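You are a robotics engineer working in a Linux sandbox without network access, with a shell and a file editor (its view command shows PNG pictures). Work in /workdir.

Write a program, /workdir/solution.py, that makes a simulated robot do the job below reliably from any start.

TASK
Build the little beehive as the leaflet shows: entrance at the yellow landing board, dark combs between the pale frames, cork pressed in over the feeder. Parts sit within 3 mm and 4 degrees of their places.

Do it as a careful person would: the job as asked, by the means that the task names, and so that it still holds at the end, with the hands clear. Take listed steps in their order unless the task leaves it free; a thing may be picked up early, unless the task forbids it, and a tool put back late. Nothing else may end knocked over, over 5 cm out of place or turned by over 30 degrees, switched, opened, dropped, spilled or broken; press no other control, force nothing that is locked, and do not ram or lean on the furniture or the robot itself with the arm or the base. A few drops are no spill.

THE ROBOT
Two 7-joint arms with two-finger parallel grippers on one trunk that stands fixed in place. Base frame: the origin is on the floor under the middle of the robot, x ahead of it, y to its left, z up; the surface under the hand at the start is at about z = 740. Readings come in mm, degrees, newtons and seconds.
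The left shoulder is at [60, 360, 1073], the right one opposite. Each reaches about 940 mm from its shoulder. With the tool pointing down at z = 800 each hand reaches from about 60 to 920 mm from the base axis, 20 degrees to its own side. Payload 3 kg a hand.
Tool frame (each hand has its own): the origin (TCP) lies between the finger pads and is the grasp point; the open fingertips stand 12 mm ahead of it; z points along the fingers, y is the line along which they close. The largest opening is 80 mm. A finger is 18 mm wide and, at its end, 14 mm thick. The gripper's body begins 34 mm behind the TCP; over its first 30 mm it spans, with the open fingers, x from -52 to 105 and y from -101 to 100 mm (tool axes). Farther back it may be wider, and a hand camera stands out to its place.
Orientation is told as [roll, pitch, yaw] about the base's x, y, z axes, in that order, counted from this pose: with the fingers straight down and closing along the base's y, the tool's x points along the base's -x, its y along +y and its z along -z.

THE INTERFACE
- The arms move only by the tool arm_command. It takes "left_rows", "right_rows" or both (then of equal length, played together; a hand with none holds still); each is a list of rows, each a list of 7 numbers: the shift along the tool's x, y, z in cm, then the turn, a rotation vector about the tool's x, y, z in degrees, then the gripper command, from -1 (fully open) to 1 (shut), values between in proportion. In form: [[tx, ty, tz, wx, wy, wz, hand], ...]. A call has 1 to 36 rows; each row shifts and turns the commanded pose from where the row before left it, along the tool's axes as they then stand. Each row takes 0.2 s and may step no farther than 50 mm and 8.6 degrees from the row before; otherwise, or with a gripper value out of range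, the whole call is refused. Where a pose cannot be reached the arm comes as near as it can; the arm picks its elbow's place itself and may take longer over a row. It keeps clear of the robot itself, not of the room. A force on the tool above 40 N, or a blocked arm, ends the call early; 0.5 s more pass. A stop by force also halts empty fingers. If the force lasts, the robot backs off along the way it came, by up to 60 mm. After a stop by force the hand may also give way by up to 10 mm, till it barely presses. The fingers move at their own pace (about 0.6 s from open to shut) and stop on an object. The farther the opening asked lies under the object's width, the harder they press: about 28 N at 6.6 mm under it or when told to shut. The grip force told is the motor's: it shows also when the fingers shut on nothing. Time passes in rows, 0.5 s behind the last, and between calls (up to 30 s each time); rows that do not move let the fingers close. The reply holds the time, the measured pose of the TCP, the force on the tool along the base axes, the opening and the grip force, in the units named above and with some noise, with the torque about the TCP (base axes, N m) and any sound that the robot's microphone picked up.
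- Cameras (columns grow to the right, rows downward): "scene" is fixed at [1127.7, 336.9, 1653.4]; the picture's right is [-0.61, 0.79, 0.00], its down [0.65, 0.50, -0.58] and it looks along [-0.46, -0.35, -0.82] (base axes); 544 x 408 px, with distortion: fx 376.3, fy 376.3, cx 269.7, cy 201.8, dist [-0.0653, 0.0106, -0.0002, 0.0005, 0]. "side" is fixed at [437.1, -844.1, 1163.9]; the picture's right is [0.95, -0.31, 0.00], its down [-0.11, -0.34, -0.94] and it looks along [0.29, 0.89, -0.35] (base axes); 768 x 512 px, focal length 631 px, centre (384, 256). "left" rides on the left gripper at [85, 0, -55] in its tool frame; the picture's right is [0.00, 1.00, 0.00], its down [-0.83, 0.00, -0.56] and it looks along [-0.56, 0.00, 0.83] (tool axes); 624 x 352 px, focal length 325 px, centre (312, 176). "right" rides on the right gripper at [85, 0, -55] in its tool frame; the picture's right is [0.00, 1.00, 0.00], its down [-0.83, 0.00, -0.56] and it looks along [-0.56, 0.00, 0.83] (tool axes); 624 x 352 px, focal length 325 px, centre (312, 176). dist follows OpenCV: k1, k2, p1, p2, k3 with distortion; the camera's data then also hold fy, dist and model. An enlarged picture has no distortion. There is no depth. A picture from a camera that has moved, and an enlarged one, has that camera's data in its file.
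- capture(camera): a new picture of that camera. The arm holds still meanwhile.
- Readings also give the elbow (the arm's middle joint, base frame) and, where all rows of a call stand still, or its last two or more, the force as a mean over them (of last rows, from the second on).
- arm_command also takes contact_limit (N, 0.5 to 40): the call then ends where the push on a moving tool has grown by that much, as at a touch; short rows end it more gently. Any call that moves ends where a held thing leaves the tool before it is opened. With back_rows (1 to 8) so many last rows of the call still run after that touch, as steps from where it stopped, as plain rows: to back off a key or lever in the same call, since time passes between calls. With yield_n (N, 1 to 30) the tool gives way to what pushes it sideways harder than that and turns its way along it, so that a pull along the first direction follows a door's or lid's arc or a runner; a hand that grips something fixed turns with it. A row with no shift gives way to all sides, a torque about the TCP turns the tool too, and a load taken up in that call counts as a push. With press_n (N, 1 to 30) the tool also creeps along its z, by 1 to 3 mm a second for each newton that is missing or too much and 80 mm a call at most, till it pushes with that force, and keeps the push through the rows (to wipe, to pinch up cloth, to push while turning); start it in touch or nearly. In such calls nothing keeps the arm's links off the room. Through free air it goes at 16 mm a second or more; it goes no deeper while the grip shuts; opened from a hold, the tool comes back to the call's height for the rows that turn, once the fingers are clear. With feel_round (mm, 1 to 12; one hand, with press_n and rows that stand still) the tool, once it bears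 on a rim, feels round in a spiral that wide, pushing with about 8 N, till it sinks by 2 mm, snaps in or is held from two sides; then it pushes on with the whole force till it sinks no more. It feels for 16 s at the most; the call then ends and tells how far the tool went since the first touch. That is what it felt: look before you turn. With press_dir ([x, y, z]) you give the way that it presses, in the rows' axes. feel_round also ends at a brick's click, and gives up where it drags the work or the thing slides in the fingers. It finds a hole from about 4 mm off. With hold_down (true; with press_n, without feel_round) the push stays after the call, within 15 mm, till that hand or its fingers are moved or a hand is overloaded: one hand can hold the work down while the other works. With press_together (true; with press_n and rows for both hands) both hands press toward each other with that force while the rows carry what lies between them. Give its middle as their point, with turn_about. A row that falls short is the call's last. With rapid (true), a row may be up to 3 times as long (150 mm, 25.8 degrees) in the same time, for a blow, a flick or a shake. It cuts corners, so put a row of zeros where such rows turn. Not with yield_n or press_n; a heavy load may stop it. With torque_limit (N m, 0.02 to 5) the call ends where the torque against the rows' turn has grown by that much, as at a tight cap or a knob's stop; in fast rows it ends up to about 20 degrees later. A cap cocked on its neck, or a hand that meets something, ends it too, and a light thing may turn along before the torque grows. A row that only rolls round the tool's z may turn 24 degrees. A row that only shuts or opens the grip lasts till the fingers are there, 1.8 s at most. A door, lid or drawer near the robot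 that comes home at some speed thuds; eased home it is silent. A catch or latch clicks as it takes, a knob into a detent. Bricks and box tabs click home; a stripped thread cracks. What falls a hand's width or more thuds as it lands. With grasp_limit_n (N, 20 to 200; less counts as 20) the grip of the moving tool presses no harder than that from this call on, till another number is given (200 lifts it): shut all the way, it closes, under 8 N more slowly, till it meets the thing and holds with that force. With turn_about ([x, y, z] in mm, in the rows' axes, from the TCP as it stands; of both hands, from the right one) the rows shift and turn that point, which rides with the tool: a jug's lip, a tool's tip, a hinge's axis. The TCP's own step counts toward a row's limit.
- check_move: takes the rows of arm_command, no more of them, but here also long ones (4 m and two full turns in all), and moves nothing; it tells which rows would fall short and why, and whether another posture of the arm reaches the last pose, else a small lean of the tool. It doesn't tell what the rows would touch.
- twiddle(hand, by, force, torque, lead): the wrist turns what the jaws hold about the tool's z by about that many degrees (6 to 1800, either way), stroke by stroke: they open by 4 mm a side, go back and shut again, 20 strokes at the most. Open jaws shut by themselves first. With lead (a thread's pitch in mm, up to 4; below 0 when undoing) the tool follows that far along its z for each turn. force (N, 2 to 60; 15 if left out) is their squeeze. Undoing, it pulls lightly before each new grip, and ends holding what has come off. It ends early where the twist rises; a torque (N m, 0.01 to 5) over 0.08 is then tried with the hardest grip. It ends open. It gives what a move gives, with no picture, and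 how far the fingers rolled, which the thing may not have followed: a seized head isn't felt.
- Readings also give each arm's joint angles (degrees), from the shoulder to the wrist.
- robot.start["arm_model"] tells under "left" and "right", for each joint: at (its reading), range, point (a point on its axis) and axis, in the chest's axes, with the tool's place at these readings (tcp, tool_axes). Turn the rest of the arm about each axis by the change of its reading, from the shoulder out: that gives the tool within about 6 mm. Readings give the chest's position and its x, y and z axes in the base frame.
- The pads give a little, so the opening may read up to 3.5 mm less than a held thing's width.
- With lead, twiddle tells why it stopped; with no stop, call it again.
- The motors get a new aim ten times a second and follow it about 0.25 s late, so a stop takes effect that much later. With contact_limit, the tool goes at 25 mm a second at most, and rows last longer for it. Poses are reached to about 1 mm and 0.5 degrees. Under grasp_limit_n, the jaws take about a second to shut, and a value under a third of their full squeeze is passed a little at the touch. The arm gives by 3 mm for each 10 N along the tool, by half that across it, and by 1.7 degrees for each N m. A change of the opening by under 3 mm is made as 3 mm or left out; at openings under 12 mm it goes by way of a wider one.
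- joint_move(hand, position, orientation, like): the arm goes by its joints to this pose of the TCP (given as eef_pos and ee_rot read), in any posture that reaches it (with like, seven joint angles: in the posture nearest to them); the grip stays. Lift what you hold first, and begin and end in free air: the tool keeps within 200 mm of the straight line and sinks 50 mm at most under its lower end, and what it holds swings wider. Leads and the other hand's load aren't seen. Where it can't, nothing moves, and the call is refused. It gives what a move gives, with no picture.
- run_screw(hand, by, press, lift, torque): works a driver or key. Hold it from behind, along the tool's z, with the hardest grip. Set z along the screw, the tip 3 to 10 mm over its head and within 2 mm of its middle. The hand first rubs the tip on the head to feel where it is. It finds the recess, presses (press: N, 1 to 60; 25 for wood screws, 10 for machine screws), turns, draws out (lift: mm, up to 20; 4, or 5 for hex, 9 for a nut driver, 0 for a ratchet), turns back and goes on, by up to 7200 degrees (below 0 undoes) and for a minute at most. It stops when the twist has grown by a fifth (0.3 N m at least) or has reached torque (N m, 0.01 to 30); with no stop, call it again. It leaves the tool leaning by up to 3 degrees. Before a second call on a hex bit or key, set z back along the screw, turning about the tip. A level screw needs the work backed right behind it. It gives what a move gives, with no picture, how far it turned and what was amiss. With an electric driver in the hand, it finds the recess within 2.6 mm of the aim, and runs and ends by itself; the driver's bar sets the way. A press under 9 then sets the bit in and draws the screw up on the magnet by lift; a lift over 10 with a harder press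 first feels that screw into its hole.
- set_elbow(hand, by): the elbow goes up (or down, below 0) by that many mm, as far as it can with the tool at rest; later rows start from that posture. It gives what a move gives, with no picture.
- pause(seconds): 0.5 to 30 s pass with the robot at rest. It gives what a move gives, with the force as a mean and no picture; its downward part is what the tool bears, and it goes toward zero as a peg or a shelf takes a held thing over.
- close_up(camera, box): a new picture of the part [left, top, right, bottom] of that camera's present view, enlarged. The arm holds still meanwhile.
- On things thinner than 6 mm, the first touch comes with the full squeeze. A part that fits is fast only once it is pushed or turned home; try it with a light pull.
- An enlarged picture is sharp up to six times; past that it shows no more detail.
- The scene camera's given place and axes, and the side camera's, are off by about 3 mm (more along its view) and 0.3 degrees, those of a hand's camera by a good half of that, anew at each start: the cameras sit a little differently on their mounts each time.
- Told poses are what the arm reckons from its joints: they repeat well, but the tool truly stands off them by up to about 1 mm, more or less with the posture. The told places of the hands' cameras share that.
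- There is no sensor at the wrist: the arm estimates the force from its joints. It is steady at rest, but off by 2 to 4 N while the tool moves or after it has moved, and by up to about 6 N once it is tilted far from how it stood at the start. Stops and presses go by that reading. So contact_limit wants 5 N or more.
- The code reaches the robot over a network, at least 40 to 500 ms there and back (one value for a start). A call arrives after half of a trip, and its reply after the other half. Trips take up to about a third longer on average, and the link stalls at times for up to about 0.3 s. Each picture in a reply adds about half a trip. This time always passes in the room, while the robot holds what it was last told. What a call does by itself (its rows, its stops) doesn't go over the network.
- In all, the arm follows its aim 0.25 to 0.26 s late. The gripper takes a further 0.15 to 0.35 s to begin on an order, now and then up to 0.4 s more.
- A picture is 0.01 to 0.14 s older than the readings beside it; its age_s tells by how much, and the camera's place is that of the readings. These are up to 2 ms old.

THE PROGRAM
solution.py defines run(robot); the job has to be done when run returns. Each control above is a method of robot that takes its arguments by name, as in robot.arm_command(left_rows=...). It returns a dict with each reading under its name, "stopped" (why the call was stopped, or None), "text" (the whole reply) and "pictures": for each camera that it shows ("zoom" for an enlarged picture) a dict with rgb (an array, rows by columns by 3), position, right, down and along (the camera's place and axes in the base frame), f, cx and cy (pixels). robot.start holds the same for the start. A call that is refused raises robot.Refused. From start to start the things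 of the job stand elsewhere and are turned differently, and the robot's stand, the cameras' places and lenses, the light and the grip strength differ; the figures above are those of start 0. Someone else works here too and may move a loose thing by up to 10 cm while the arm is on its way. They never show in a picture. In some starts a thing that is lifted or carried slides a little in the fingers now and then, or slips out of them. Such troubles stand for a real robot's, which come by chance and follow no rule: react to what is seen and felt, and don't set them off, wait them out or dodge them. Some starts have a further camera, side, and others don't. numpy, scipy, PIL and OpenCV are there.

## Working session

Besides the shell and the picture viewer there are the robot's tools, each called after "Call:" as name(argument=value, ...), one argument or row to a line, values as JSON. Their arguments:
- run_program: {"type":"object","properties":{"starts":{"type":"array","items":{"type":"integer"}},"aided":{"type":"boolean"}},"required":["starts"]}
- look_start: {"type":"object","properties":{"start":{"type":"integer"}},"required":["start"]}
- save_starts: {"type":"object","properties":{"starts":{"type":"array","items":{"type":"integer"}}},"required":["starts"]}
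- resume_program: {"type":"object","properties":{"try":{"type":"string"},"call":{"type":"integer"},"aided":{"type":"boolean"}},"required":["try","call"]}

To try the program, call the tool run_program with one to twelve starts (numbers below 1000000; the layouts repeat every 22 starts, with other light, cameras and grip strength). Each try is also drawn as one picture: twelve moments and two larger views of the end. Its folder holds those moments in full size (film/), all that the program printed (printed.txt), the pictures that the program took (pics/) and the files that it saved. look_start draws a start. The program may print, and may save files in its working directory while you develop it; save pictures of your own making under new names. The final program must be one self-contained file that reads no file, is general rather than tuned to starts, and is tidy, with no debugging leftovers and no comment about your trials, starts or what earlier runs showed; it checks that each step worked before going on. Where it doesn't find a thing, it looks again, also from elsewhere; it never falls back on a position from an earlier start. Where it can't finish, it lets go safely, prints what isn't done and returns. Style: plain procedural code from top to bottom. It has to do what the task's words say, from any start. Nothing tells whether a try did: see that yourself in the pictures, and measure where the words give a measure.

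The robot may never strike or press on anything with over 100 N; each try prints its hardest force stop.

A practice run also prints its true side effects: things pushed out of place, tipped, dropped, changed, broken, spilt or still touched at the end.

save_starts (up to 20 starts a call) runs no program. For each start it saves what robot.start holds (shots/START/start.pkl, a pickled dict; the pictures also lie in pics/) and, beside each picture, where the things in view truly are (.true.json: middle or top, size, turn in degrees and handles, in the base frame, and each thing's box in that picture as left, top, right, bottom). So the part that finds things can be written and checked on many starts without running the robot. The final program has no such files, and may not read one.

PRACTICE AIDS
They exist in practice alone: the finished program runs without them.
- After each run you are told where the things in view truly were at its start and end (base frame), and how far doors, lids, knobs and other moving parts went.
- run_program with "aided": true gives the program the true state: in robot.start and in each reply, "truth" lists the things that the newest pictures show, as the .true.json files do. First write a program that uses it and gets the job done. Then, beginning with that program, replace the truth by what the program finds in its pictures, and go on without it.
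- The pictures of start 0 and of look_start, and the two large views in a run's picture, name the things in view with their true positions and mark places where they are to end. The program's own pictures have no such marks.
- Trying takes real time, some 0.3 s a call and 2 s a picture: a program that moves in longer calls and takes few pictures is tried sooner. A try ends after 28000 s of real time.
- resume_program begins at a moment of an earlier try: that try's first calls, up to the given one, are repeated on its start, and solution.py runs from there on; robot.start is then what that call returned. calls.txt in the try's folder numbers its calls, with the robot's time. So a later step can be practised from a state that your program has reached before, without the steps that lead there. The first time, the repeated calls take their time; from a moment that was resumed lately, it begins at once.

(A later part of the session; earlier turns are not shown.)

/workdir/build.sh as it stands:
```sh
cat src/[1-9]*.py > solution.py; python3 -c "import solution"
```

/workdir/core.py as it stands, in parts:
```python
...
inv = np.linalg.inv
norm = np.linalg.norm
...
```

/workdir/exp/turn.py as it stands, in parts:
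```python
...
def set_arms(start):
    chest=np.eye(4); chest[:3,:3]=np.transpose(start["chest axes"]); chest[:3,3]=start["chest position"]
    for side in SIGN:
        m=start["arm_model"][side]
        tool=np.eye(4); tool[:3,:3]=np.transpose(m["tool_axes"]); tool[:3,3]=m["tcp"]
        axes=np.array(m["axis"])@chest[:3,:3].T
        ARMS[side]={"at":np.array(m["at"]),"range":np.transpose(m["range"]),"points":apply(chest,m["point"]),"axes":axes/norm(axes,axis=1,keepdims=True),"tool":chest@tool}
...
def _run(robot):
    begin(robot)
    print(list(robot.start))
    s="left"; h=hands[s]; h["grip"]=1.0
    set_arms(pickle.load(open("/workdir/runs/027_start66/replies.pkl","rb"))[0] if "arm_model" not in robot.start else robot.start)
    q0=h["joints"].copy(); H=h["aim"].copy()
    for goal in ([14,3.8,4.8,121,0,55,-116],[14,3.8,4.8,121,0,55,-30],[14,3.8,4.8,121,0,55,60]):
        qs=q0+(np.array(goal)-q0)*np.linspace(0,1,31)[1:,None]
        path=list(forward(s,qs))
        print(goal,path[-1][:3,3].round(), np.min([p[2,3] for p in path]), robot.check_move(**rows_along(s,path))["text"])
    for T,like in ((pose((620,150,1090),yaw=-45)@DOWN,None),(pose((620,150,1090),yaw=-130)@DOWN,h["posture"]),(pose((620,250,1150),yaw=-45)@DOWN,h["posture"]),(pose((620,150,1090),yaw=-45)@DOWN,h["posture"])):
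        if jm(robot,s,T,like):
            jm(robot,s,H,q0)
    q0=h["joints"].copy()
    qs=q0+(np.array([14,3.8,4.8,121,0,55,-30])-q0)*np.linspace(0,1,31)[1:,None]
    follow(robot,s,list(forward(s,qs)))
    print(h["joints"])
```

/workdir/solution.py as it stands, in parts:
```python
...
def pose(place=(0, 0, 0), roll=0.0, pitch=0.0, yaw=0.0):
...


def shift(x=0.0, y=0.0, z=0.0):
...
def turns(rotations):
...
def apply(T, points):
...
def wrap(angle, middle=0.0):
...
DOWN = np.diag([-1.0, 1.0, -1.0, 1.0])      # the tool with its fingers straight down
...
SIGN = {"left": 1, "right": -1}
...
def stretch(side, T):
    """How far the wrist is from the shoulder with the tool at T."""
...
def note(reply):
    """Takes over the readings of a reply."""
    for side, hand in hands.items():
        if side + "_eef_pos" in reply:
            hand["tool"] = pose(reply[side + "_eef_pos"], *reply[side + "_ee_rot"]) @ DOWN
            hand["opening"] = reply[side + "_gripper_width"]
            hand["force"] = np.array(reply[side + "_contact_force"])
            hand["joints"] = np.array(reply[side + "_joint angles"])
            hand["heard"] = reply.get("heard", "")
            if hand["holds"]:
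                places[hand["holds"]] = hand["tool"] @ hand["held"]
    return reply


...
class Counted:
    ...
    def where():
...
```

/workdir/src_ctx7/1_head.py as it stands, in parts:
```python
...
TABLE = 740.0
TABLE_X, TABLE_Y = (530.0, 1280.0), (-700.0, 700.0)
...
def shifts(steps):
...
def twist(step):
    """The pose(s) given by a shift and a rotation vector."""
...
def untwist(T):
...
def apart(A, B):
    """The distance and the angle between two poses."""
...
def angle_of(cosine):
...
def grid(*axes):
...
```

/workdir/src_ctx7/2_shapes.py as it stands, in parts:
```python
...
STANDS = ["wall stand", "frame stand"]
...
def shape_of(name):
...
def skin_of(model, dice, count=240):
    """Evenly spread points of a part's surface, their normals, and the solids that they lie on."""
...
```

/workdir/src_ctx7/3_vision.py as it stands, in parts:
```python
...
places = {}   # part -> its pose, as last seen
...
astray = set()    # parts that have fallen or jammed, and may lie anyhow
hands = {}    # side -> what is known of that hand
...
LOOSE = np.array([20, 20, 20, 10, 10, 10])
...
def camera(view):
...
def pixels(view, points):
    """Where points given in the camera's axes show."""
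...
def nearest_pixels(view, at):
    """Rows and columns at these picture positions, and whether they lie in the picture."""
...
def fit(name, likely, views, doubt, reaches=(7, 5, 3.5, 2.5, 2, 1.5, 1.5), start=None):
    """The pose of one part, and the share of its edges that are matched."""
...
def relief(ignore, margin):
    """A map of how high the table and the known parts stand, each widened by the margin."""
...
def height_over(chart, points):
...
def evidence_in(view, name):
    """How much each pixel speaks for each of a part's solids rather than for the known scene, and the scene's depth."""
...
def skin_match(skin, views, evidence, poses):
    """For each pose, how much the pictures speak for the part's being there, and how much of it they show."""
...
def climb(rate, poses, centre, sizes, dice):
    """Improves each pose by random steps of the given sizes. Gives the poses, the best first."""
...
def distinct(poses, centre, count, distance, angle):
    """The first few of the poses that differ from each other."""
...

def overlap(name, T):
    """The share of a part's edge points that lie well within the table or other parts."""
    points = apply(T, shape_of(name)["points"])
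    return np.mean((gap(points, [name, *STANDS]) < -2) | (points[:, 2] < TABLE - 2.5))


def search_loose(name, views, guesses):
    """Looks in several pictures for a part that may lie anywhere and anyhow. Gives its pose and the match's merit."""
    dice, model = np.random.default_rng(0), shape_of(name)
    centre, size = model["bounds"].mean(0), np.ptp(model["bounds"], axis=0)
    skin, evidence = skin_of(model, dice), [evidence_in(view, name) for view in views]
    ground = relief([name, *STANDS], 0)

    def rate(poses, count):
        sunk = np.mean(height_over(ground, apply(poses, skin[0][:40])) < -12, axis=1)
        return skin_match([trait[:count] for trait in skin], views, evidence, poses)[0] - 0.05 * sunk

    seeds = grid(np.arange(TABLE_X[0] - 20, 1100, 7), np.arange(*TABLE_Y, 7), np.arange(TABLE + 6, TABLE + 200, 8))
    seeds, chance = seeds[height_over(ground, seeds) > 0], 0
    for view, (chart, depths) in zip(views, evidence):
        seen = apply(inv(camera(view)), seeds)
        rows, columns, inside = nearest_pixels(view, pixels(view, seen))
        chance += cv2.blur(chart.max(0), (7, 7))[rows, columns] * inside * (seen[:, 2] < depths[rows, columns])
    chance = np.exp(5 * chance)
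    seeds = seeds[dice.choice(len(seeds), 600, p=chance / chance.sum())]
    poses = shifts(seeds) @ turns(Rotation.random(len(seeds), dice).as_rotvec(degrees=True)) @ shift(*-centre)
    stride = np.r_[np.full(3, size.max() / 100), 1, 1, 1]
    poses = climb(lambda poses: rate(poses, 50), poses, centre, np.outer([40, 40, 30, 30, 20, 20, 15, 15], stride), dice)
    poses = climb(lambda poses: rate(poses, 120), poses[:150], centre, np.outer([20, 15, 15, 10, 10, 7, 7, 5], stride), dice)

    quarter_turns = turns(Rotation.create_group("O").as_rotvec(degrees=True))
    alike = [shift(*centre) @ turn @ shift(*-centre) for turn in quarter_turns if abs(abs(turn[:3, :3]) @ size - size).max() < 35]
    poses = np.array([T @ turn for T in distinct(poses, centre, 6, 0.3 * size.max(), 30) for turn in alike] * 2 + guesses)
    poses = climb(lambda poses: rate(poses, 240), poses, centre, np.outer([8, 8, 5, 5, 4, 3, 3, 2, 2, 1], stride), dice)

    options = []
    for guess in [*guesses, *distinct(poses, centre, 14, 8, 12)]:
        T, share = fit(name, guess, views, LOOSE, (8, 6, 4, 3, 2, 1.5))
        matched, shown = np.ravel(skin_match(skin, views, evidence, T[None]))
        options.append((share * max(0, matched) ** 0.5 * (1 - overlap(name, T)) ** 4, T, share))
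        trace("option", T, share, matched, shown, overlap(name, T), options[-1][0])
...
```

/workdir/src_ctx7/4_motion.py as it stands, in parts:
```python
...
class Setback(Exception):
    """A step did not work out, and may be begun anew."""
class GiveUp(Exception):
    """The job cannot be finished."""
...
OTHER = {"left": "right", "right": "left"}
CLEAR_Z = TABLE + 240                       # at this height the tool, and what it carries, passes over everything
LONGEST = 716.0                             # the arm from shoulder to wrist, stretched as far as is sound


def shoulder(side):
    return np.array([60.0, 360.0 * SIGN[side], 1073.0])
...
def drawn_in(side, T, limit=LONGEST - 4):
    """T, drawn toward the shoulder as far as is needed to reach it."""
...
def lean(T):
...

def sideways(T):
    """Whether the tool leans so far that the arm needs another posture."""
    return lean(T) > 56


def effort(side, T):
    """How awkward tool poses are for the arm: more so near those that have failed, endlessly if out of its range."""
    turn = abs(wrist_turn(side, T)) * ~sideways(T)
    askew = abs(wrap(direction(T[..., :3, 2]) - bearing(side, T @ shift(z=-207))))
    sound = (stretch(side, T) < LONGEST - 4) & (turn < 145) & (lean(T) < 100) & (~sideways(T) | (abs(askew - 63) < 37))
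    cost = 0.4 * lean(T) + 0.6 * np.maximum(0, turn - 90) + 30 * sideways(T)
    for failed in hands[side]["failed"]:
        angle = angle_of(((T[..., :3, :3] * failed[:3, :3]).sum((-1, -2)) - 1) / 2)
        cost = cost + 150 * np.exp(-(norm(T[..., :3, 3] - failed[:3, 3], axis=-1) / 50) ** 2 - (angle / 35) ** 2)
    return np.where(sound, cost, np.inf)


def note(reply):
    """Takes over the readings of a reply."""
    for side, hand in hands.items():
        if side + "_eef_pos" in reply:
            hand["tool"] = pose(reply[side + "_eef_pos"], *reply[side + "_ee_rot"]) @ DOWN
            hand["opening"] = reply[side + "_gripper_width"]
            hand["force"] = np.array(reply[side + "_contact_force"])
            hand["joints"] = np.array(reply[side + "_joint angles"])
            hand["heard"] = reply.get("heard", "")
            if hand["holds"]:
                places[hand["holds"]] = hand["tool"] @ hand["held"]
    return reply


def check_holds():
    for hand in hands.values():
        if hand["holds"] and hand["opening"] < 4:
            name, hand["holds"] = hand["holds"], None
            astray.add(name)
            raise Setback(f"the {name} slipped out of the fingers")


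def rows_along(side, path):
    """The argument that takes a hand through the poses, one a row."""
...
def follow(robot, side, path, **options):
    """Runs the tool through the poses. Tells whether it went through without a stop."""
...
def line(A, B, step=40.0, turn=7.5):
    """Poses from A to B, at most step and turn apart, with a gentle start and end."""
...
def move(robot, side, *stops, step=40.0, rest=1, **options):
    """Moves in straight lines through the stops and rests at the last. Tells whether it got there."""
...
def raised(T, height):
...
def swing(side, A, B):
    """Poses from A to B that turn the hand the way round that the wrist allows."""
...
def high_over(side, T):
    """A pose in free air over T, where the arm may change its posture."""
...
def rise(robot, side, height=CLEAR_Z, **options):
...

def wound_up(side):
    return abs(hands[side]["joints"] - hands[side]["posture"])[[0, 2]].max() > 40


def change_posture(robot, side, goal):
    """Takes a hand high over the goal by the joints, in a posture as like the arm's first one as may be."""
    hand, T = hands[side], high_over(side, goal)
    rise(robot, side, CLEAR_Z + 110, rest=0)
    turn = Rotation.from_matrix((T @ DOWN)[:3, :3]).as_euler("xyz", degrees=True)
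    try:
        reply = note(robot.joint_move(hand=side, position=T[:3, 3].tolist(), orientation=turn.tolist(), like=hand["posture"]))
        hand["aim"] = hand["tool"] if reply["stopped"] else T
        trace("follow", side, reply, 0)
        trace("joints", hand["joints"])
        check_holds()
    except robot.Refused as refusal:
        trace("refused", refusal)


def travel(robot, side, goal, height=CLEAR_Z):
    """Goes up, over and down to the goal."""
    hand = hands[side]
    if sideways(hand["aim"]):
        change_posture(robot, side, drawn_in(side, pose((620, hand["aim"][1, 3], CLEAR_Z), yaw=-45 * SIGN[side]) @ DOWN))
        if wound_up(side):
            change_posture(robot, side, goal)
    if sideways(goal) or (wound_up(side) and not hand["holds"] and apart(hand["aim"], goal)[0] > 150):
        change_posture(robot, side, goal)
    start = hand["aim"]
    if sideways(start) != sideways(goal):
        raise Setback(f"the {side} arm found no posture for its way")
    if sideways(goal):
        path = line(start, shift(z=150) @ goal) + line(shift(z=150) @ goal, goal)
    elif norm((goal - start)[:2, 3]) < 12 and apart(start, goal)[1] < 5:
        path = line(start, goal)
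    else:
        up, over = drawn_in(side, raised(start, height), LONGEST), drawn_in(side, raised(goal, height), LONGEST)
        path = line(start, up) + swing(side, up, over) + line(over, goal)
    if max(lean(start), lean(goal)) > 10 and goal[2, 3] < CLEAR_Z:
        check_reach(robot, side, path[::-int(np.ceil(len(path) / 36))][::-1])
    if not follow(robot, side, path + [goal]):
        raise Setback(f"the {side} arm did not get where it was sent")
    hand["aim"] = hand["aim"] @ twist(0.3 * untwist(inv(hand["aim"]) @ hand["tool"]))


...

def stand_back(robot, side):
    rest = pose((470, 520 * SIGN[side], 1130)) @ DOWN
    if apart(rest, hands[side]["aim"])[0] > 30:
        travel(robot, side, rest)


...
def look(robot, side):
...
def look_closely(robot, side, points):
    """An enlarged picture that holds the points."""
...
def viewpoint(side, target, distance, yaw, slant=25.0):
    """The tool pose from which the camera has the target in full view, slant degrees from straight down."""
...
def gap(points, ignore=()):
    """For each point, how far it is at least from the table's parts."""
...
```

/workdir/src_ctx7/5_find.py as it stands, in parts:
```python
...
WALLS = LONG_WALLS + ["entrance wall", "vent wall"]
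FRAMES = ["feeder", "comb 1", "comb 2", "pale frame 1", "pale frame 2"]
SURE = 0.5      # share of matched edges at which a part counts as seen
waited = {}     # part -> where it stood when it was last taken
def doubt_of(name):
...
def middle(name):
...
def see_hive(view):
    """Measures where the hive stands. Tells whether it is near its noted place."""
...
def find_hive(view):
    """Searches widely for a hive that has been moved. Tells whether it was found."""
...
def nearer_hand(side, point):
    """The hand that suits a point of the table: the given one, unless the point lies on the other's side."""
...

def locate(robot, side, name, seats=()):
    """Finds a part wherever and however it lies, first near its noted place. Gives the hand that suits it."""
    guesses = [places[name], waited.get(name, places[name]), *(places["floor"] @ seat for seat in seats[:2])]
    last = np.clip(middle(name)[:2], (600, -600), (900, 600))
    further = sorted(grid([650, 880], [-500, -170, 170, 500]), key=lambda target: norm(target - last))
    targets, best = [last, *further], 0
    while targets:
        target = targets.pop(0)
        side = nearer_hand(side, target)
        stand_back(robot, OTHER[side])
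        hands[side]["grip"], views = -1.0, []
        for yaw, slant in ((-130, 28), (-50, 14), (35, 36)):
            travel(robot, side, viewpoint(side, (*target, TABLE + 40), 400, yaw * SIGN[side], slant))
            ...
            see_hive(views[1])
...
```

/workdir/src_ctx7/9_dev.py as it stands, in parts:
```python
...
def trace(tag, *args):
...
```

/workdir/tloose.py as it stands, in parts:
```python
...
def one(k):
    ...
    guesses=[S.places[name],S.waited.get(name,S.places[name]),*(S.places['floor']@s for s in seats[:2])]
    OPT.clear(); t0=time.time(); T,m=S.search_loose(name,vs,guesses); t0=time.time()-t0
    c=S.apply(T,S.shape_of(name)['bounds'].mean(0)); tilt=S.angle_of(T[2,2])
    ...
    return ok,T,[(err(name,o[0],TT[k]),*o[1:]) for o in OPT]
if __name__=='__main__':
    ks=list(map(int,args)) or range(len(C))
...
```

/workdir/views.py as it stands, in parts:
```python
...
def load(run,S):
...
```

```bash
cd /workdir
cat > kin.py <<'E'
import numpy as np, pickle, time
from numpy.linalg import inv, norm
from solution import *
def arm_of(start, side):
    chest, model = np.eye(4), start["arm_model"][side]
    chest[:3, :3], chest[:3, 3] = np.transpose(start["chest axes"]), start["chest position"]
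    tool = np.eye(4)
    tool[:3, :3], tool[:3, 3] = Rotation.from_matrix(np.transpose(model["tool_axes"])).as_matrix(), model["tcp"]
    axes = np.array(model["axis"]) @ chest[:3, :3].T
    return {"at": np.array(model["at"]), "points": apply(chest, model["point"]), "tool": chest @ tool,
            "axes": axes / norm(axes, axis=1, keepdims=True)}
ARMS={}
EASY = np.array([0, 0, 0, 100, 0, 73, -45])
SPAN = np.array([164, 99, 164, 68, 164, 106, 164])
def arm_at(side, joints):
    arm, T, points, axes = ARMS[side], np.tile(np.eye(4), (len(joints), 1, 1)), [], []
    for point, axis, angles in zip(arm["points"], arm["axes"], (joints - arm["at"]).T):
        points.append(T[:, :3, :3] @ point + T[:, :3, 3])
        axes.append(T[:, :3, :3] @ axis)
        T = T @ (shift(*point) @ turns(angles[:, None] * axis) @ shift(*-point))
    return T @ arm["tool"], np.stack(points, 1), np.stack(axes, 1)
def solve(side, poses, joints, n=30):
    for k in range(n):
        T, points, axes = arm_at(side, joints)
        miss = np.c_[(poses - T)[:, :3, 3], 5 * Rotation.from_matrix(poses[:, :3, :3] @ T[:, :3, :3].transpose(0, 2, 1)).as_rotvec(degrees=True)]
        slopes = np.concatenate([np.radians(np.cross(axes, T[:, None, :3, 3] - points)), 5 * axes], 2)
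        off = (joints - EASY) / SPAN
        pull = 3*0.8 ** k * (np.array([.01, .02, .04, .01, .01, .01, .005]) + 0.3 * off ** 12)
        step = np.linalg.solve(slopes @ slopes.transpose(0, 2, 1) + (pull + 3*0.8 ** k * 0.1)[:, None] * np.eye(7),
                               slopes @ miss[..., None] - (pull * off * SPAN)[..., None])[..., 0]
        joints = wrap(joints + step / np.maximum(1, abs(step).max(1, keepdims=True) / 30), EASY)
    return joints, norm(miss, axis=1)
def postures(side,poses):
    seeds=np.array([[0,10,0,110,j5,70,-45] for j5 in (0,-120,120)],float)
    q,miss=solve(side,np.repeat(poses,3,0),np.tile(seeds,(len(poses),1)))
    off=abs(q-EASY)/SPAN
    cost=np.where((miss<1.5)&(off.max(1)<0.95),120*(off**8).sum(1)+30*off[:,2]+15*off[:,4],np.inf).reshape(-1,3)
    return q.reshape(-1,3,7)[np.arange(len(poses)),cost.argmin(1)],cost.min(1),cost
if __name__=='__main__':
    np.set_printoptions(suppress=True,linewidth=200,precision=0)
    s,log=pickle.load(open('runs/027_start66/replies.pkl','rb'))
    for side in SIGN: ARMS[side]=arm_of(s,side)
    side='left'
    R=[r for n,r in log if side+'_eef_pos' in r]
    P=np.array([pose(r[side+'_eef_pos'],*r[side+'_ee_rot'])@DOWN for r in R])
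    t=time.time(); q,c,cc=postures(side,P); print(time.time()-t,len(P),np.isinf(c).sum(),np.percentile(c[c<1e9],[10,50,90,100]),np.isinf(cc).sum(0))
    for k in np.flatnonzero(np.isinf(c))[:6]: print(R[k][side+'_eef_pos'],R[k][side+'_ee_rot'],R[k][side+'_joint angles'],q[k])
    ys=np.arange(60,680,40)
    print('     ',ys)
    for cam in (-90,90):
      for yaw in (-45,-30,-15,0,15,30,45):
        P=np.array([pose((512,y,745),yaw=yaw)@pose(pitch=-90)@pose(yaw=cam)@DOWN for y in ys])
        q,c,cc=postures(side,P); print(cam,yaw,c, q[3])
    for p in (0,-15,-25,-40,-55):
        P=np.array([pose((x,181,764),pitch=p,yaw=0)@DOWN for x in range(780,1000,20)]); print(p,postures(side,P)[1],stretch(side,P))
E
sh build.sh; python3 kin.py
```

```text
0.1042931079864502 243 0 [ 0.  2. 24. 53.] [0 9 5]
      [ 60 100 140 180 220 260 300 340 380 420 460 500 540 580 620 660]
-90 -45 [51. 45. 41. 38. 36. 34. 33. 33. 34. 36. 39. 44. 50. 58. 68. 80.] [-31.  55.  27. 138. 124.  77.  70.]
-90 -30 [inf 69. 58. 49. 44. 41. 38. 36. 34. 33. 34. 36. 40. 45. 53. 62.] [-47.  68.  38. 140. 132.  74.  51.]
-90 -15 [ 98. 114.  inf  77.  64.  55.  48.  44.  41.  39.  37.  36.  36.  38.  42.  47.] [-55.  81.  41. 142. 137.  82.  36.]
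-90 0 [ 55.  64.  75.  89. 106.  85.  72.  62.  54.  49.  45.  43.  42.  41.  41.  42.] [  40.   48.   -2.  141. -141.   96.   97.]
-90 15 [ 34.  40.  47.  54.  64.  75.  89. 107.  83.  72.  64.  57.  53.  50.  48.  48.] [  33.   49.    8.  136. -126.   98.   90.]
-90 30 [ 23.  27.  31.  37.  43.  49.  57.  66.  77.  90. 106.  89.  81.  76.  71.  67.] [  40.   50.    6.  128. -107.   94.   87.]
-90 45 [ 18.  20.  22.  25.  29.  34.  40.  45.  51.  57.  64.  73.  84.  98. 114.  inf] [ 50.  52.  -3. 120. -87.  88.  82.]
90 -45 [50. 43. 38. 33. 29. 24. 20. 17. 14. 13. 11. 10. 10.  9.  9. 10.] [ -24.   53.   22.  139.  127.   82. -107.]
90 -30 [66. 68. 57. 49. 43. 39. 34. 29. 24. 20. 17. 15. 13. 12. 12. 11.] [ -44.   66.   36.  141.  133.   77. -126.]
90 -15 [42. 45. 48. 51. 56. 55. 48. 44. 39. 34. 30. 25. 22. 19. 17. 16.] [  88.   67.  -37.  141. -134.   78.  -52.]
90 0 [26. 29. 32. 36. 40. 43. 48. 53. 54. 49. 45. 41. 37. 33. 30. 27.] [  67.   52.  -21.  139. -129.   83.  -72.]
90 15 [16. 17. 19. 22. 25. 29. 34. 38. 43. 47. 54. 57. 52. 49. 46. 43.] [  53.   49.   -8.  135. -118.   86.  -84.]
90 30 [11. 12. 12. 13. 15. 17. 20. 24. 28. 33. 38. 42. 48. 56. 68. 66.] [  49.   50.   -3.  128. -103.   87.  -92.]
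90 45 [10.  9.  9. 10. 10. 11. 13. 14. 17. 20. 24. 28. 33. 37. 42. 49.] [ 48.  52.  -1. 120. -87.  89. -98.]
0 [ 2.  4. 13. inf inf inf inf inf inf inf inf] [662. 681. 700. 720. 739. 758. 778. 797. 816. 836. 855.]
-15 [ 2.  2.  3.  5. 11. 58. inf inf inf inf inf] [619. 638. 657. 676. 695. 714. 733. 752. 772. 791. 810.]
-25 [ 5.  5.  5.  5.  7. 12. 44. inf inf inf inf] [598. 617. 635. 654. 673. 692. 711. 730. 749. 768. 787.]
-40 [28. 23. 20. 17. 16. 16. 21. 52. inf inf inf] [581. 599. 617. 636. 654. 673. 691. 710. 729. 747. 766.]
-55 [inf inf 79. 67. 58. 53. 55. 75. inf inf inf] [580. 598. 616. 634. 652. 670. 689. 707. 726. 744. 763.]
```

```bash
cd /workdir && python3 - <<'E'
import re
p='src/3_vision.py'; s=open(p).read()
a=s.index('def overlap(name, T):')
s=s[:a]+'''def overlap(name, T):
    """The share of a part's edge points that lie well within the table, or within parts that have no room for it."""
    points = apply(T, shape_of(name)["points"])
    return np.mean((gap(points, [name, *STANDS, *["cover"] * (name == "cork")]) < -2) | (points[:, 2] < TABLE - 2.5))


def stood(name, T, up, ground=TABLE):
    """The pose next to T in which the part stands on the ground with its axis up pointing upward."""
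    model = shape_of(name)
    centre = apply(T, model["bounds"].mean(0))
    tip = Rotation.align_vectors([(0, 0, 1)], [T[:3, :3] @ up])[0].as_rotvec(degrees=True)
    T = shift(*centre) @ turns(tip) @ shift(*-centre) @ T
    return shift(z=ground - apply(T, np.concatenate(model["corners"]))[:, 2].min()) @ T


def search_loose(name, views, guesses):
    """Looks in several pictures for a part that may lie anywhere and anyhow. Gives its pose and the match's merit."""
    dice, model = np.random.default_rng(0), shape_of(name)
    centre, size = model["bounds"].mean(0), np.ptp(model["bounds"], axis=0)
    skin, evidence = skin_of(model, dice), [evidence_in(view, name) for view in views]
    ground = relief([name, *STANDS], 0)

    def rate(poses, count):
        sunk = np.mean(height_over(ground, apply(poses, skin[0][:40])) < -12, axis=1)
        return skin_match([trait[:count] for trait in skin], views, evidence, poses)[0] - 0.05 * sunk

    def judge(guess, reaches):
        T, share = fit(name, guess, views, LOOSE, reaches)
        matched, shown = np.ravel(skin_match(skin, views, evidence, T[None]))
        trace("option", T, share, matched, shown, overlap(name, T), share * max(0, matched) * (1 - overlap(name, T)) ** 4)
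        return share * max(0, matched) * (1 - overlap(name, T)) ** 4, T, share

    seeds = grid(np.arange(TABLE_X[0] - 20, 1100, 7), np.arange(*TABLE_Y, 7), np.arange(TABLE + 6, TABLE + 200, 8))
    seeds, chance = seeds[height_over(ground, seeds) > 0], 0
    for view, (chart, depths) in zip(views, evidence):
        seen = apply(inv(camera(view)), seeds)
        rows, columns, inside = nearest_pixels(view, pixels(view, seen))
        chance += cv2.blur(chart.max(0), (7, 7))[rows, columns] * inside * (seen[:, 2] < depths[rows, columns])
    chance = np.exp(5 * chance)
    seeds = seeds[dice.choice(len(seeds), 600, p=chance / chance.sum())]
    poses = shifts(seeds) @ turns(Rotation.random(len(seeds), dice).as_rotvec(degrees=True)) @ shift(*-centre)
    stride = np.r_[np.full(3, size.max() / 100), 1, 1, 1]
    poses = climb(lambda poses: rate(poses, 50), poses, centre, np.outer([40, 40, 30, 30, 20, 20, 15, 15], stride), dice)
    poses = climb(lambda poses: rate(poses, 120), poses[:150], centre, np.outer([20, 15, 15, 10, 10, 7, 7, 5], stride), dice)

    quarter_turns = turns(Rotation.create_group("O").as_rotvec(degrees=True))
    alike = [shift(*centre) @ turn @ shift(*-centre) for turn in quarter_turns if abs(abs(turn[:3, :3]) @ size - size).max() < 35]
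    poses = np.array([T @ turn for T in distinct(poses, centre, 6, 0.3 * size.max(), 30) for turn in alike] * 2 + guesses)
    poses = climb(lambda poses: rate(poses, 240), poses, centre, np.outer([8, 8, 5, 5, 4, 3, 3, 2, 2, 1], stride), dice)

    options = [judge(guess, (8, 6, 4, 3, 2, 1.5)) for guess in [*guesses, *distinct(poses, centre, 14, 8, 12)]]
    for _ in range(2):
        best = distinct([T for _, T, _ in sorted(options, key=lambda option: -option[0])], centre, 3, 5, 8)
        again = [best[0] @ turn for turn in alike]
        again += [stood(name, T, np.eye(3)[abs(T[2, :3]).argmax()] * np.sign(T[2, abs(T[2, :3]).argmax()])) for T in again]
        again += [T @ shift(*centre) @ twist(dice.normal(size=6) * 2.5) @ shift(*-centre) for T in best * 3]
        again = np.array(again)
        options += [judge(guess, (5, 3.5, 2.5, 2, 1.5)) for guess in distinct(again[np.argsort(-rate(again, 240))], centre, 18, 1, 2)]
    _, T, share = max(options, key=lambda option: option[0])
    return T, share


'''
open(p,'w').write(s)
E
sh build.sh; export OMP_NUM_THREADS=1 OPENBLAS_NUM_THREADS=1; python3 tloose.py v3 2>&1 | cut -c1-220
```

```text
0 entrance wall merit 0.84 d 0.8 tilt 90/90 yaw 108/43.0 9s 
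1 pale frame 2 merit 0.70 d 0.7 tilt 1/0 yaw 174/-5.0 11s 
2 cork merit 0.54 d 2.7 tilt 7/0 yaw 100/-81.0 7s 
3 roof merit 0.91 d 0.5 tilt 0/0 yaw 91/-89.0 9s 
4 long wall 1 merit 0.76 d 0.7 tilt 2/3 yaw 94/93.0 13s 
5 comb 2 merit 0.88 d 0.8 tilt 89/90 yaw 35/35.0 10s 
6 roof merit 0.88 d 0.5 tilt 0/0 yaw 94/-86.0 9s 
7 long wall 2 merit 0.79 d 1.1 tilt 1/0 yaw 80/80.0 13s 
8 comb 1 merit 0.79 d 1.3 tilt 90/90 yaw -91/89.0 10s 
9 roof merit 0.88 d 1.0 tilt 32/32 yaw 86/-94.0 10s 
10 entrance wall merit 0.91 d 0.6 tilt 15/15 yaw -33/-33.0 9s 
11 feeder merit 0.73 d 1.1 tilt 63/63 yaw -175/4.0 9s 
12 cork merit 0.88 d 0.9 tilt 1/0 yaw -95/-93.0 8s 
13 roof merit 0.85 d 1.9 tilt 153/153 yaw 82/-98.0 10s 
14 long wall 2 merit 0.75 d 0.5 tilt 54/55 yaw 54/54.0 14s 
15 pale frame 1 merit 0.54 d 20.2 tilt 45/27 yaw 175/-5.0 10s WRONG
16 roof merit 0.85 d 2.8 tilt 40/40 yaw 95/-85.0 11s 
15    truth [0.714 0.027 0.116 0.   ] |e27 0.54 0.063 0.17 0.00 |e28 0.57 0.065 0.19 0.03 |e29 0.53 0.062 0.18 0.00
17 entrance wall merit 0.80 d 0.8 tilt 82/82 yaw 116/-64.0 9s 
18 pale frame 1 merit 0.36 d 356.3 tilt 119/0 yaw 122/-13.0 10s WRONG
19 cork merit 0.77 d 0.9 tilt 3/0 yaw -19/-110.0 8s 
18    truth [0.704 0.058 0.146 0.   ] |e411 0.36 0.056 0.24 0.02 |e411 0.35 0.053 0.24 0.00 |e411 0.35 0.057 0.24 0.02
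20 roof merit 0.82 d 0.6 tilt 52/52 yaw -118/-118.0 10s 
19 of 21
```

```bash
cd /workdir && python3 - <<'E'
p='src/3_vision.py'; s=open(p).read()
s=s.replace('''def search_loose(name, views, guesses):
    """Looks in several pictures for a part that may lie anywhere and anyhow. Gives its pose and the match's merit."""''','''def search_loose(name, views, target, guesses):
    """Looks in several pictures of a place for a part that may lie anyhow. Gives its pose and the match's merit."""''')
s=s.replace('''    chance = np.exp(5 * chance)
''','''    chance = np.exp(5 * chance - norm(seeds[:, :2] - target, axis=1) / 60)
''')
s=s.replace('''        again += [stood(name, T, np.eye(3)[abs(T[2, :3]).argmax()] * np.sign(T[2, abs(T[2, :3]).argmax()])) for T in again]
''','''        again += [stood(name, T, max([*np.eye(3), *-np.eye(3)], key=lambda axis: axis @ T[2, :3])) for T in again]
''')
s=s.replace('''def stood(name, T, up, ground=TABLE):
    """The pose next to T in which the part stands on the ground with its axis up pointing upward."""''','''def stood(name, T, up):
    """The pose next to T in which the part stands on the table with its axis up pointing upward."""''').replace("shift(z=ground - apply","shift(z=TABLE - apply")
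open(p,'w').write(s)

p='src/4_motion.py'; s=open(p).read()
a=s.index('def sideways(T):'); b=s.index('def note(reply):')
s=s[:a]+'''def sideways(T):
    return lean(T) > 56


def arm_of(start, side):
    """The arm's joint axes and tool in the base frame, at the given readings."""
    model, chest, tool = start["arm_model"][side], np.eye(4), np.eye(4)
    chest[:3, :3], chest[:3, 3] = np.transpose(start["chest axes"]), start["chest position"]
    tool[:3, :3], tool[:3, 3] = Rotation.from_matrix(np.transpose(model["tool_axes"])).as_matrix(), model["tcp"]
    axes = model["axis"] @ chest[:3, :3].T
    return {"readings": np.array(model["at"]), "points": apply(chest, model["point"]),
            "axes": axes / norm(axes, axis=1, keepdims=True), "tool": chest @ tool}


def arm_at(side, joints):
    """For rows of joint angles: the tool's pose, a point of each joint and its axis."""
    arm, T, points, axes = hands[side]["arm"], np.tile(np.eye(4), (len(joints), 1, 1)), [], []
    for point, axis, angles in zip(arm["points"], arm["axes"], (joints - arm["readings"]).T):
        points.append(T[:, :3, :3] @ point + T[:, :3, 3])
        axes.append(T[:, :3, :3] @ axis)
        T = T @ shift(*point) @ turns(angles[:, None] * axis) @ shift(*-point)
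    return T @ arm["tool"], np.stack(points, 1), np.stack(axes, 1)


def solve(side, poses, joints):
    """Joint angles for tool poses, found from the given ones, and how awkward they are: endlessly if out of range."""
    for ease in 3 * 0.8 ** np.arange(30):
        T, points, axes = arm_at(side, joints)
        spin = Rotation.from_matrix(poses[:, :3, :3] @ np.swapaxes(T[:, :3, :3], 1, 2)).as_rotvec(degrees=True)
        miss = np.c_[(poses - T)[:, :3, 3], 5 * spin]
        slopes = np.concatenate([np.radians(np.cross(axes, T[:, None, :3, 3] - points)), 5 * axes], 2)
        pull = ease * (np.array([1, 2, 4, 1, 1, 1, 0.5]) / 100 + 0.3 * ((joints - EASY) / SPAN) ** 12)
        step = np.linalg.solve(slopes @ np.swapaxes(slopes, 1, 2) + (pull + 0.1 * ease)[:, None] * np.eye(7),
                               slopes @ miss[..., None] - (pull * (joints - EASY))[..., None])[..., 0]
        joints = wrap(joints + step / np.maximum(1, abs(step).max(1, keepdims=True) / 30), EASY)
    strain = abs(joints - EASY) / SPAN
    sound = (norm(miss, axis=1) < 1.5) & (strain.max(1) < 0.96) & (height_over(relief([], 50), points[:, 4]) > 70)
    return joints, np.where(sound, 120 * (strain ** 8).sum(1) + strain[:, [2, 4]] @ (30, 15), np.inf)


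def postures(side, poses):
    """The easiest joint angles for each tool pose, and how awkward they are."""
    seeds = np.array([(0, 10, 0, 110, twisted, 70, -45) for twisted in (0, -120, 120)], float)
    joints, costs = solve(side, poses.repeat(3, 0), np.tile(seeds, (len(poses), 1)))
    best = 3 * np.arange(len(poses)) + costs.reshape(-1, 3).argmin(1)
    return joints[best], costs[best]


def effort(side, poses):
    """How awkward tool poses are for the arm: more so near those that have failed."""
    cost = postures(side, poses)[1] + 0.4 * lean(poses) if len(poses) else np.zeros(0)
    for failed in hands[side]["failed"]:
        angle = angle_of(((poses[:, :3, :3] * failed[:3, :3]).sum((1, 2)) - 1) / 2)
        cost += 150 * np.exp(-(norm(poses[:, :3, 3] - failed[:3, 3], axis=1) / 50) ** 2 - (angle / 35) ** 2)
    return cost


'''+s[b:]
s=s.replace('''as far as is sound
''','''as far as is sound
EASY = np.array([0, 0, 0, 100, 0, 73, -45])         # the middle of each joint's useful range
SPAN = np.array([164, 99, 164, 68, 164, 106, 164])  # and how far that goes to either side
''',1)
a=s.index('def wound_up(side):'); b=s.index('def stand_back')
s=s[:a]+'''def change_posture(robot, side, goal):
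    """Takes a hand high over the goal, with the arm in the posture that suits the goal best."""
    hand, T = hands[side], high_over(side, goal)
    joints = solve(side, T[None], postures(side, goal[None])[0])[0][0]
    rise(robot, side, CLEAR_Z + 110, rest=0)
    turn = Rotation.from_matrix((T @ DOWN)[:3, :3]).as_euler("xyz", degrees=True)
    try:
        reply = note(robot.joint_move(hand=side, position=T[:3, 3].tolist(), orientation=turn.tolist(), like=joints.tolist()))
        there = not reply["stopped"]
        hand["aim"] = T if there else hand["tool"]
        trace("follow", side, reply, 0)
        check_holds()
    except robot.Refused:
        trace("refused")
        way = arm_at(side, np.linspace(hand["joints"], joints, 3 + int(abs(joints - hand["joints"]).sum() / 8)))[0]
        there = move(robot, side, *(raised(between, CLEAR_Z + 60) for between in way[1:-1]), T)
    trace("joints", hand["joints"], joints)
    if not there:
        raise Setback(f"the {side} arm did not get into its posture")


def straighten(robot, side):
    """Brings an arm that is twisted, or whose tool leans far, into its usual posture."""
    hand = hands[side]
    if lean(hand["aim"]) > 42 or abs(hand["joints"][4]) > 90:
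        y = np.clip(hand["aim"][1, 3] * SIGN[side], 200, 500) * SIGN[side]
        change_posture(robot, side, pose((620, y, CLEAR_Z), yaw=-45 * SIGN[side]) @ DOWN)


def travel(robot, side, goal, height=CLEAR_Z):
    """Goes up, over and down to a goal at which the tool leans little."""
    hand = hands[side]
    straighten(robot, side)
    if abs(hand["joints"][2]) > 45 and not hand["holds"] and apart(hand["aim"], goal)[0] > 150:
        change_posture(robot, side, goal)
    start = hand["aim"]
    if norm((goal - start)[:2, 3]) < 12 and apart(start, goal)[1] < 5:
        path = line(start, goal)
    else:
        up, over = drawn_in(side, raised(start, height), LONGEST), drawn_in(side, raised(goal, height), LONGEST)
        path = line(start, up) + swing(side, up, over) + line(over, goal)
    if not follow(robot, side, path + [goal]):
        raise Setback(f"the {side} arm did not get where it was sent")
    hand["aim"] = hand["aim"] @ twist(0.3 * untwist(inv(hand["aim"]) @ hand["tool"]))


def reach(robot, side, goal, *onward):
    """Goes to a goal at which the tool may lean anyhow, if the arm can also go on from there through the poses given."""
    change_posture(robot, side, goal)
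    over = raised(goal, TABLE + 150) if sideways(goal) else drawn_in(side, raised(goal, CLEAR_Z + 30), LONGEST)
    text = robot.check_move(**rows_along(side, [over, goal, *onward]))["text"]
    trace("reach", text)
    if "fall short" in text:
        raise Setback(f"the {side} arm would fall short")
    if not (move(robot, side, over, rest=0) and move(robot, side, goal, step=20)):
        raise Setback(f"the {side} arm did not get where it was sent")


'''+s[b:]
open(p,'w').write(s)

p='src/5_find.py'; s=open(p).read()
a=s.index('def locate(')
s=s[:a]+'''def forget_missing(name, views):
    """Gives up the noted places of the waiting parts near a fallen one that the pictures do not show there."""
    for other in [other for other in [*WALLS, *FRAMES, "cork"] if other != name and other not in [*built, *astray]]:
        near = norm(middle(other) - middle(name)) < 130
        if near and fit(other, places[other], views, doubt_of(other), (4, 3, 2, 1.5))[1] < 0.45:
            trace("forget", other)
            waited[other], places[other] = places[other], shift(z=-TABLE) @ places[other]
            astray.add(other)


def locate(robot, side, name, seats=()):
    """Finds a part wherever and however it lies, first near its noted place. Gives the hand that suits it.

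    What may be the part is looked at again, enlarged and from other sides.
    """
    guesses = [places[name], waited.get(name, places[name]), *(places["floor"] @ seat for seat in seats[:2])]
    bounds = shape_of(name)["bounds"]
    last = np.clip(middle(name)[:2], (600, -600), (900, 600))
    further = sorted(grid([650, 880], [-500, -170, 170, 500]), key=lambda target: norm(target - last))
    looks, best = [(target, None) for target in [last, *further]], (0.4, None)
    while looks:
        target, corners = looks.pop(0)
        side = nearer_hand(side, target)
        stand_back(robot, OTHER[side])
        hands[side]["grip"], views = -1.0, []
        for yaw, slant in ((-130, 28), (-50, 14), (35, 36)) if corners is None else ((50, 20), (-30, 40), (-110, 36)):
            travel(robot, side, viewpoint(side, (*target, TABLE + 40), 400, yaw * SIGN[side], slant))
            views.append(look(robot, side) if corners is None else look_closely(robot, side, corners))
        if built and corners is None and norm(target - places["floor"][:2, 3]) < 200:
            see_hive(views[1]) or find_hive(views[1])
        T, merit = search_loose(name, views, target, guesses)
        trace("locate", name, T, merit, views)
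        found, better = apply(T, bounds.mean(0))[:2], merit > best[0] + 0.02
        if merit > best[0]:
            best, guesses = (merit, T), [T, *guesses]
        if merit > (0.78 if corners is None else 0.62) and norm(found - target) < 120:
            break
        if better:
            looks.insert(0, (found, apply(T, grid(*(bounds + [[-25], [25]]).T))))
        elif corners is not None:
            forget_missing(name, views)
    if best[0] < SURE:
        raise GiveUp(f"the {name} is not to be found")
    places[name] = best[1]
    return nearer_hand(side, middle(name))


'''
open(p,'w').write(s)
E
sed -i 's/S.search_loose(name,vs,guesses)/S.search_loose(name,vs,target,guesses)/' tloose.py; sh build.sh; export OMP_NUM_THREADS=1 OPENBLAS_NUM_THREADS=1; python3 tloose.py v3 2>&1 | cut -c1-220 | grep -i "wrong\|of \|truth\|cork"
```

```text
2 cork merit 0.54 d 2.7 tilt 7/0 yaw 100/-81.0 8s 
3 roof merit 0.91 d 0.5 tilt 0/0 yaw 91/-89.0 9s 
6 roof merit 0.88 d 0.5 tilt 0/0 yaw 94/-86.0 9s 
9 roof merit 0.88 d 1.0 tilt 32/32 yaw 86/-94.0 10s 
12 cork merit 0.88 d 0.9 tilt 1/0 yaw -95/-93.0 8s 
13 roof merit 0.85 d 1.9 tilt 153/153 yaw 82/-98.0 9s 
15 pale frame 1 merit 0.54 d 20.9 tilt 44/27 yaw -7/-5.0 10s WRONG
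16 roof merit 0.86 d 2.8 tilt 40/40 yaw 95/-85.0 11s 
15    truth [0.714 0.027 0.116 0.   ] |e30 0.54 0.064 0.19 0.00 |e30 0.53 0.064 0.19 0.00 |e30 0.54 0.060 0.19 0.00
18 pale frame 1 merit 0.31 d 347.7 tilt 55/0 yaw 20/-13.0 11s WRONG
19 cork merit 0.77 d 0.8 tilt 2/0 yaw 162/-110.0 8s 
20 roof merit 0.84 d 0.8 tilt 52/52 yaw 62/-118.0 10s 
18    truth [0.704 0.058 0.146 0.   ] |e402 0.31 0.064 0.26 0.01 |e409 0.34 0.059 0.24 0.03 |e404 0.34 0.056 0.24 0.03
19 of 21
```

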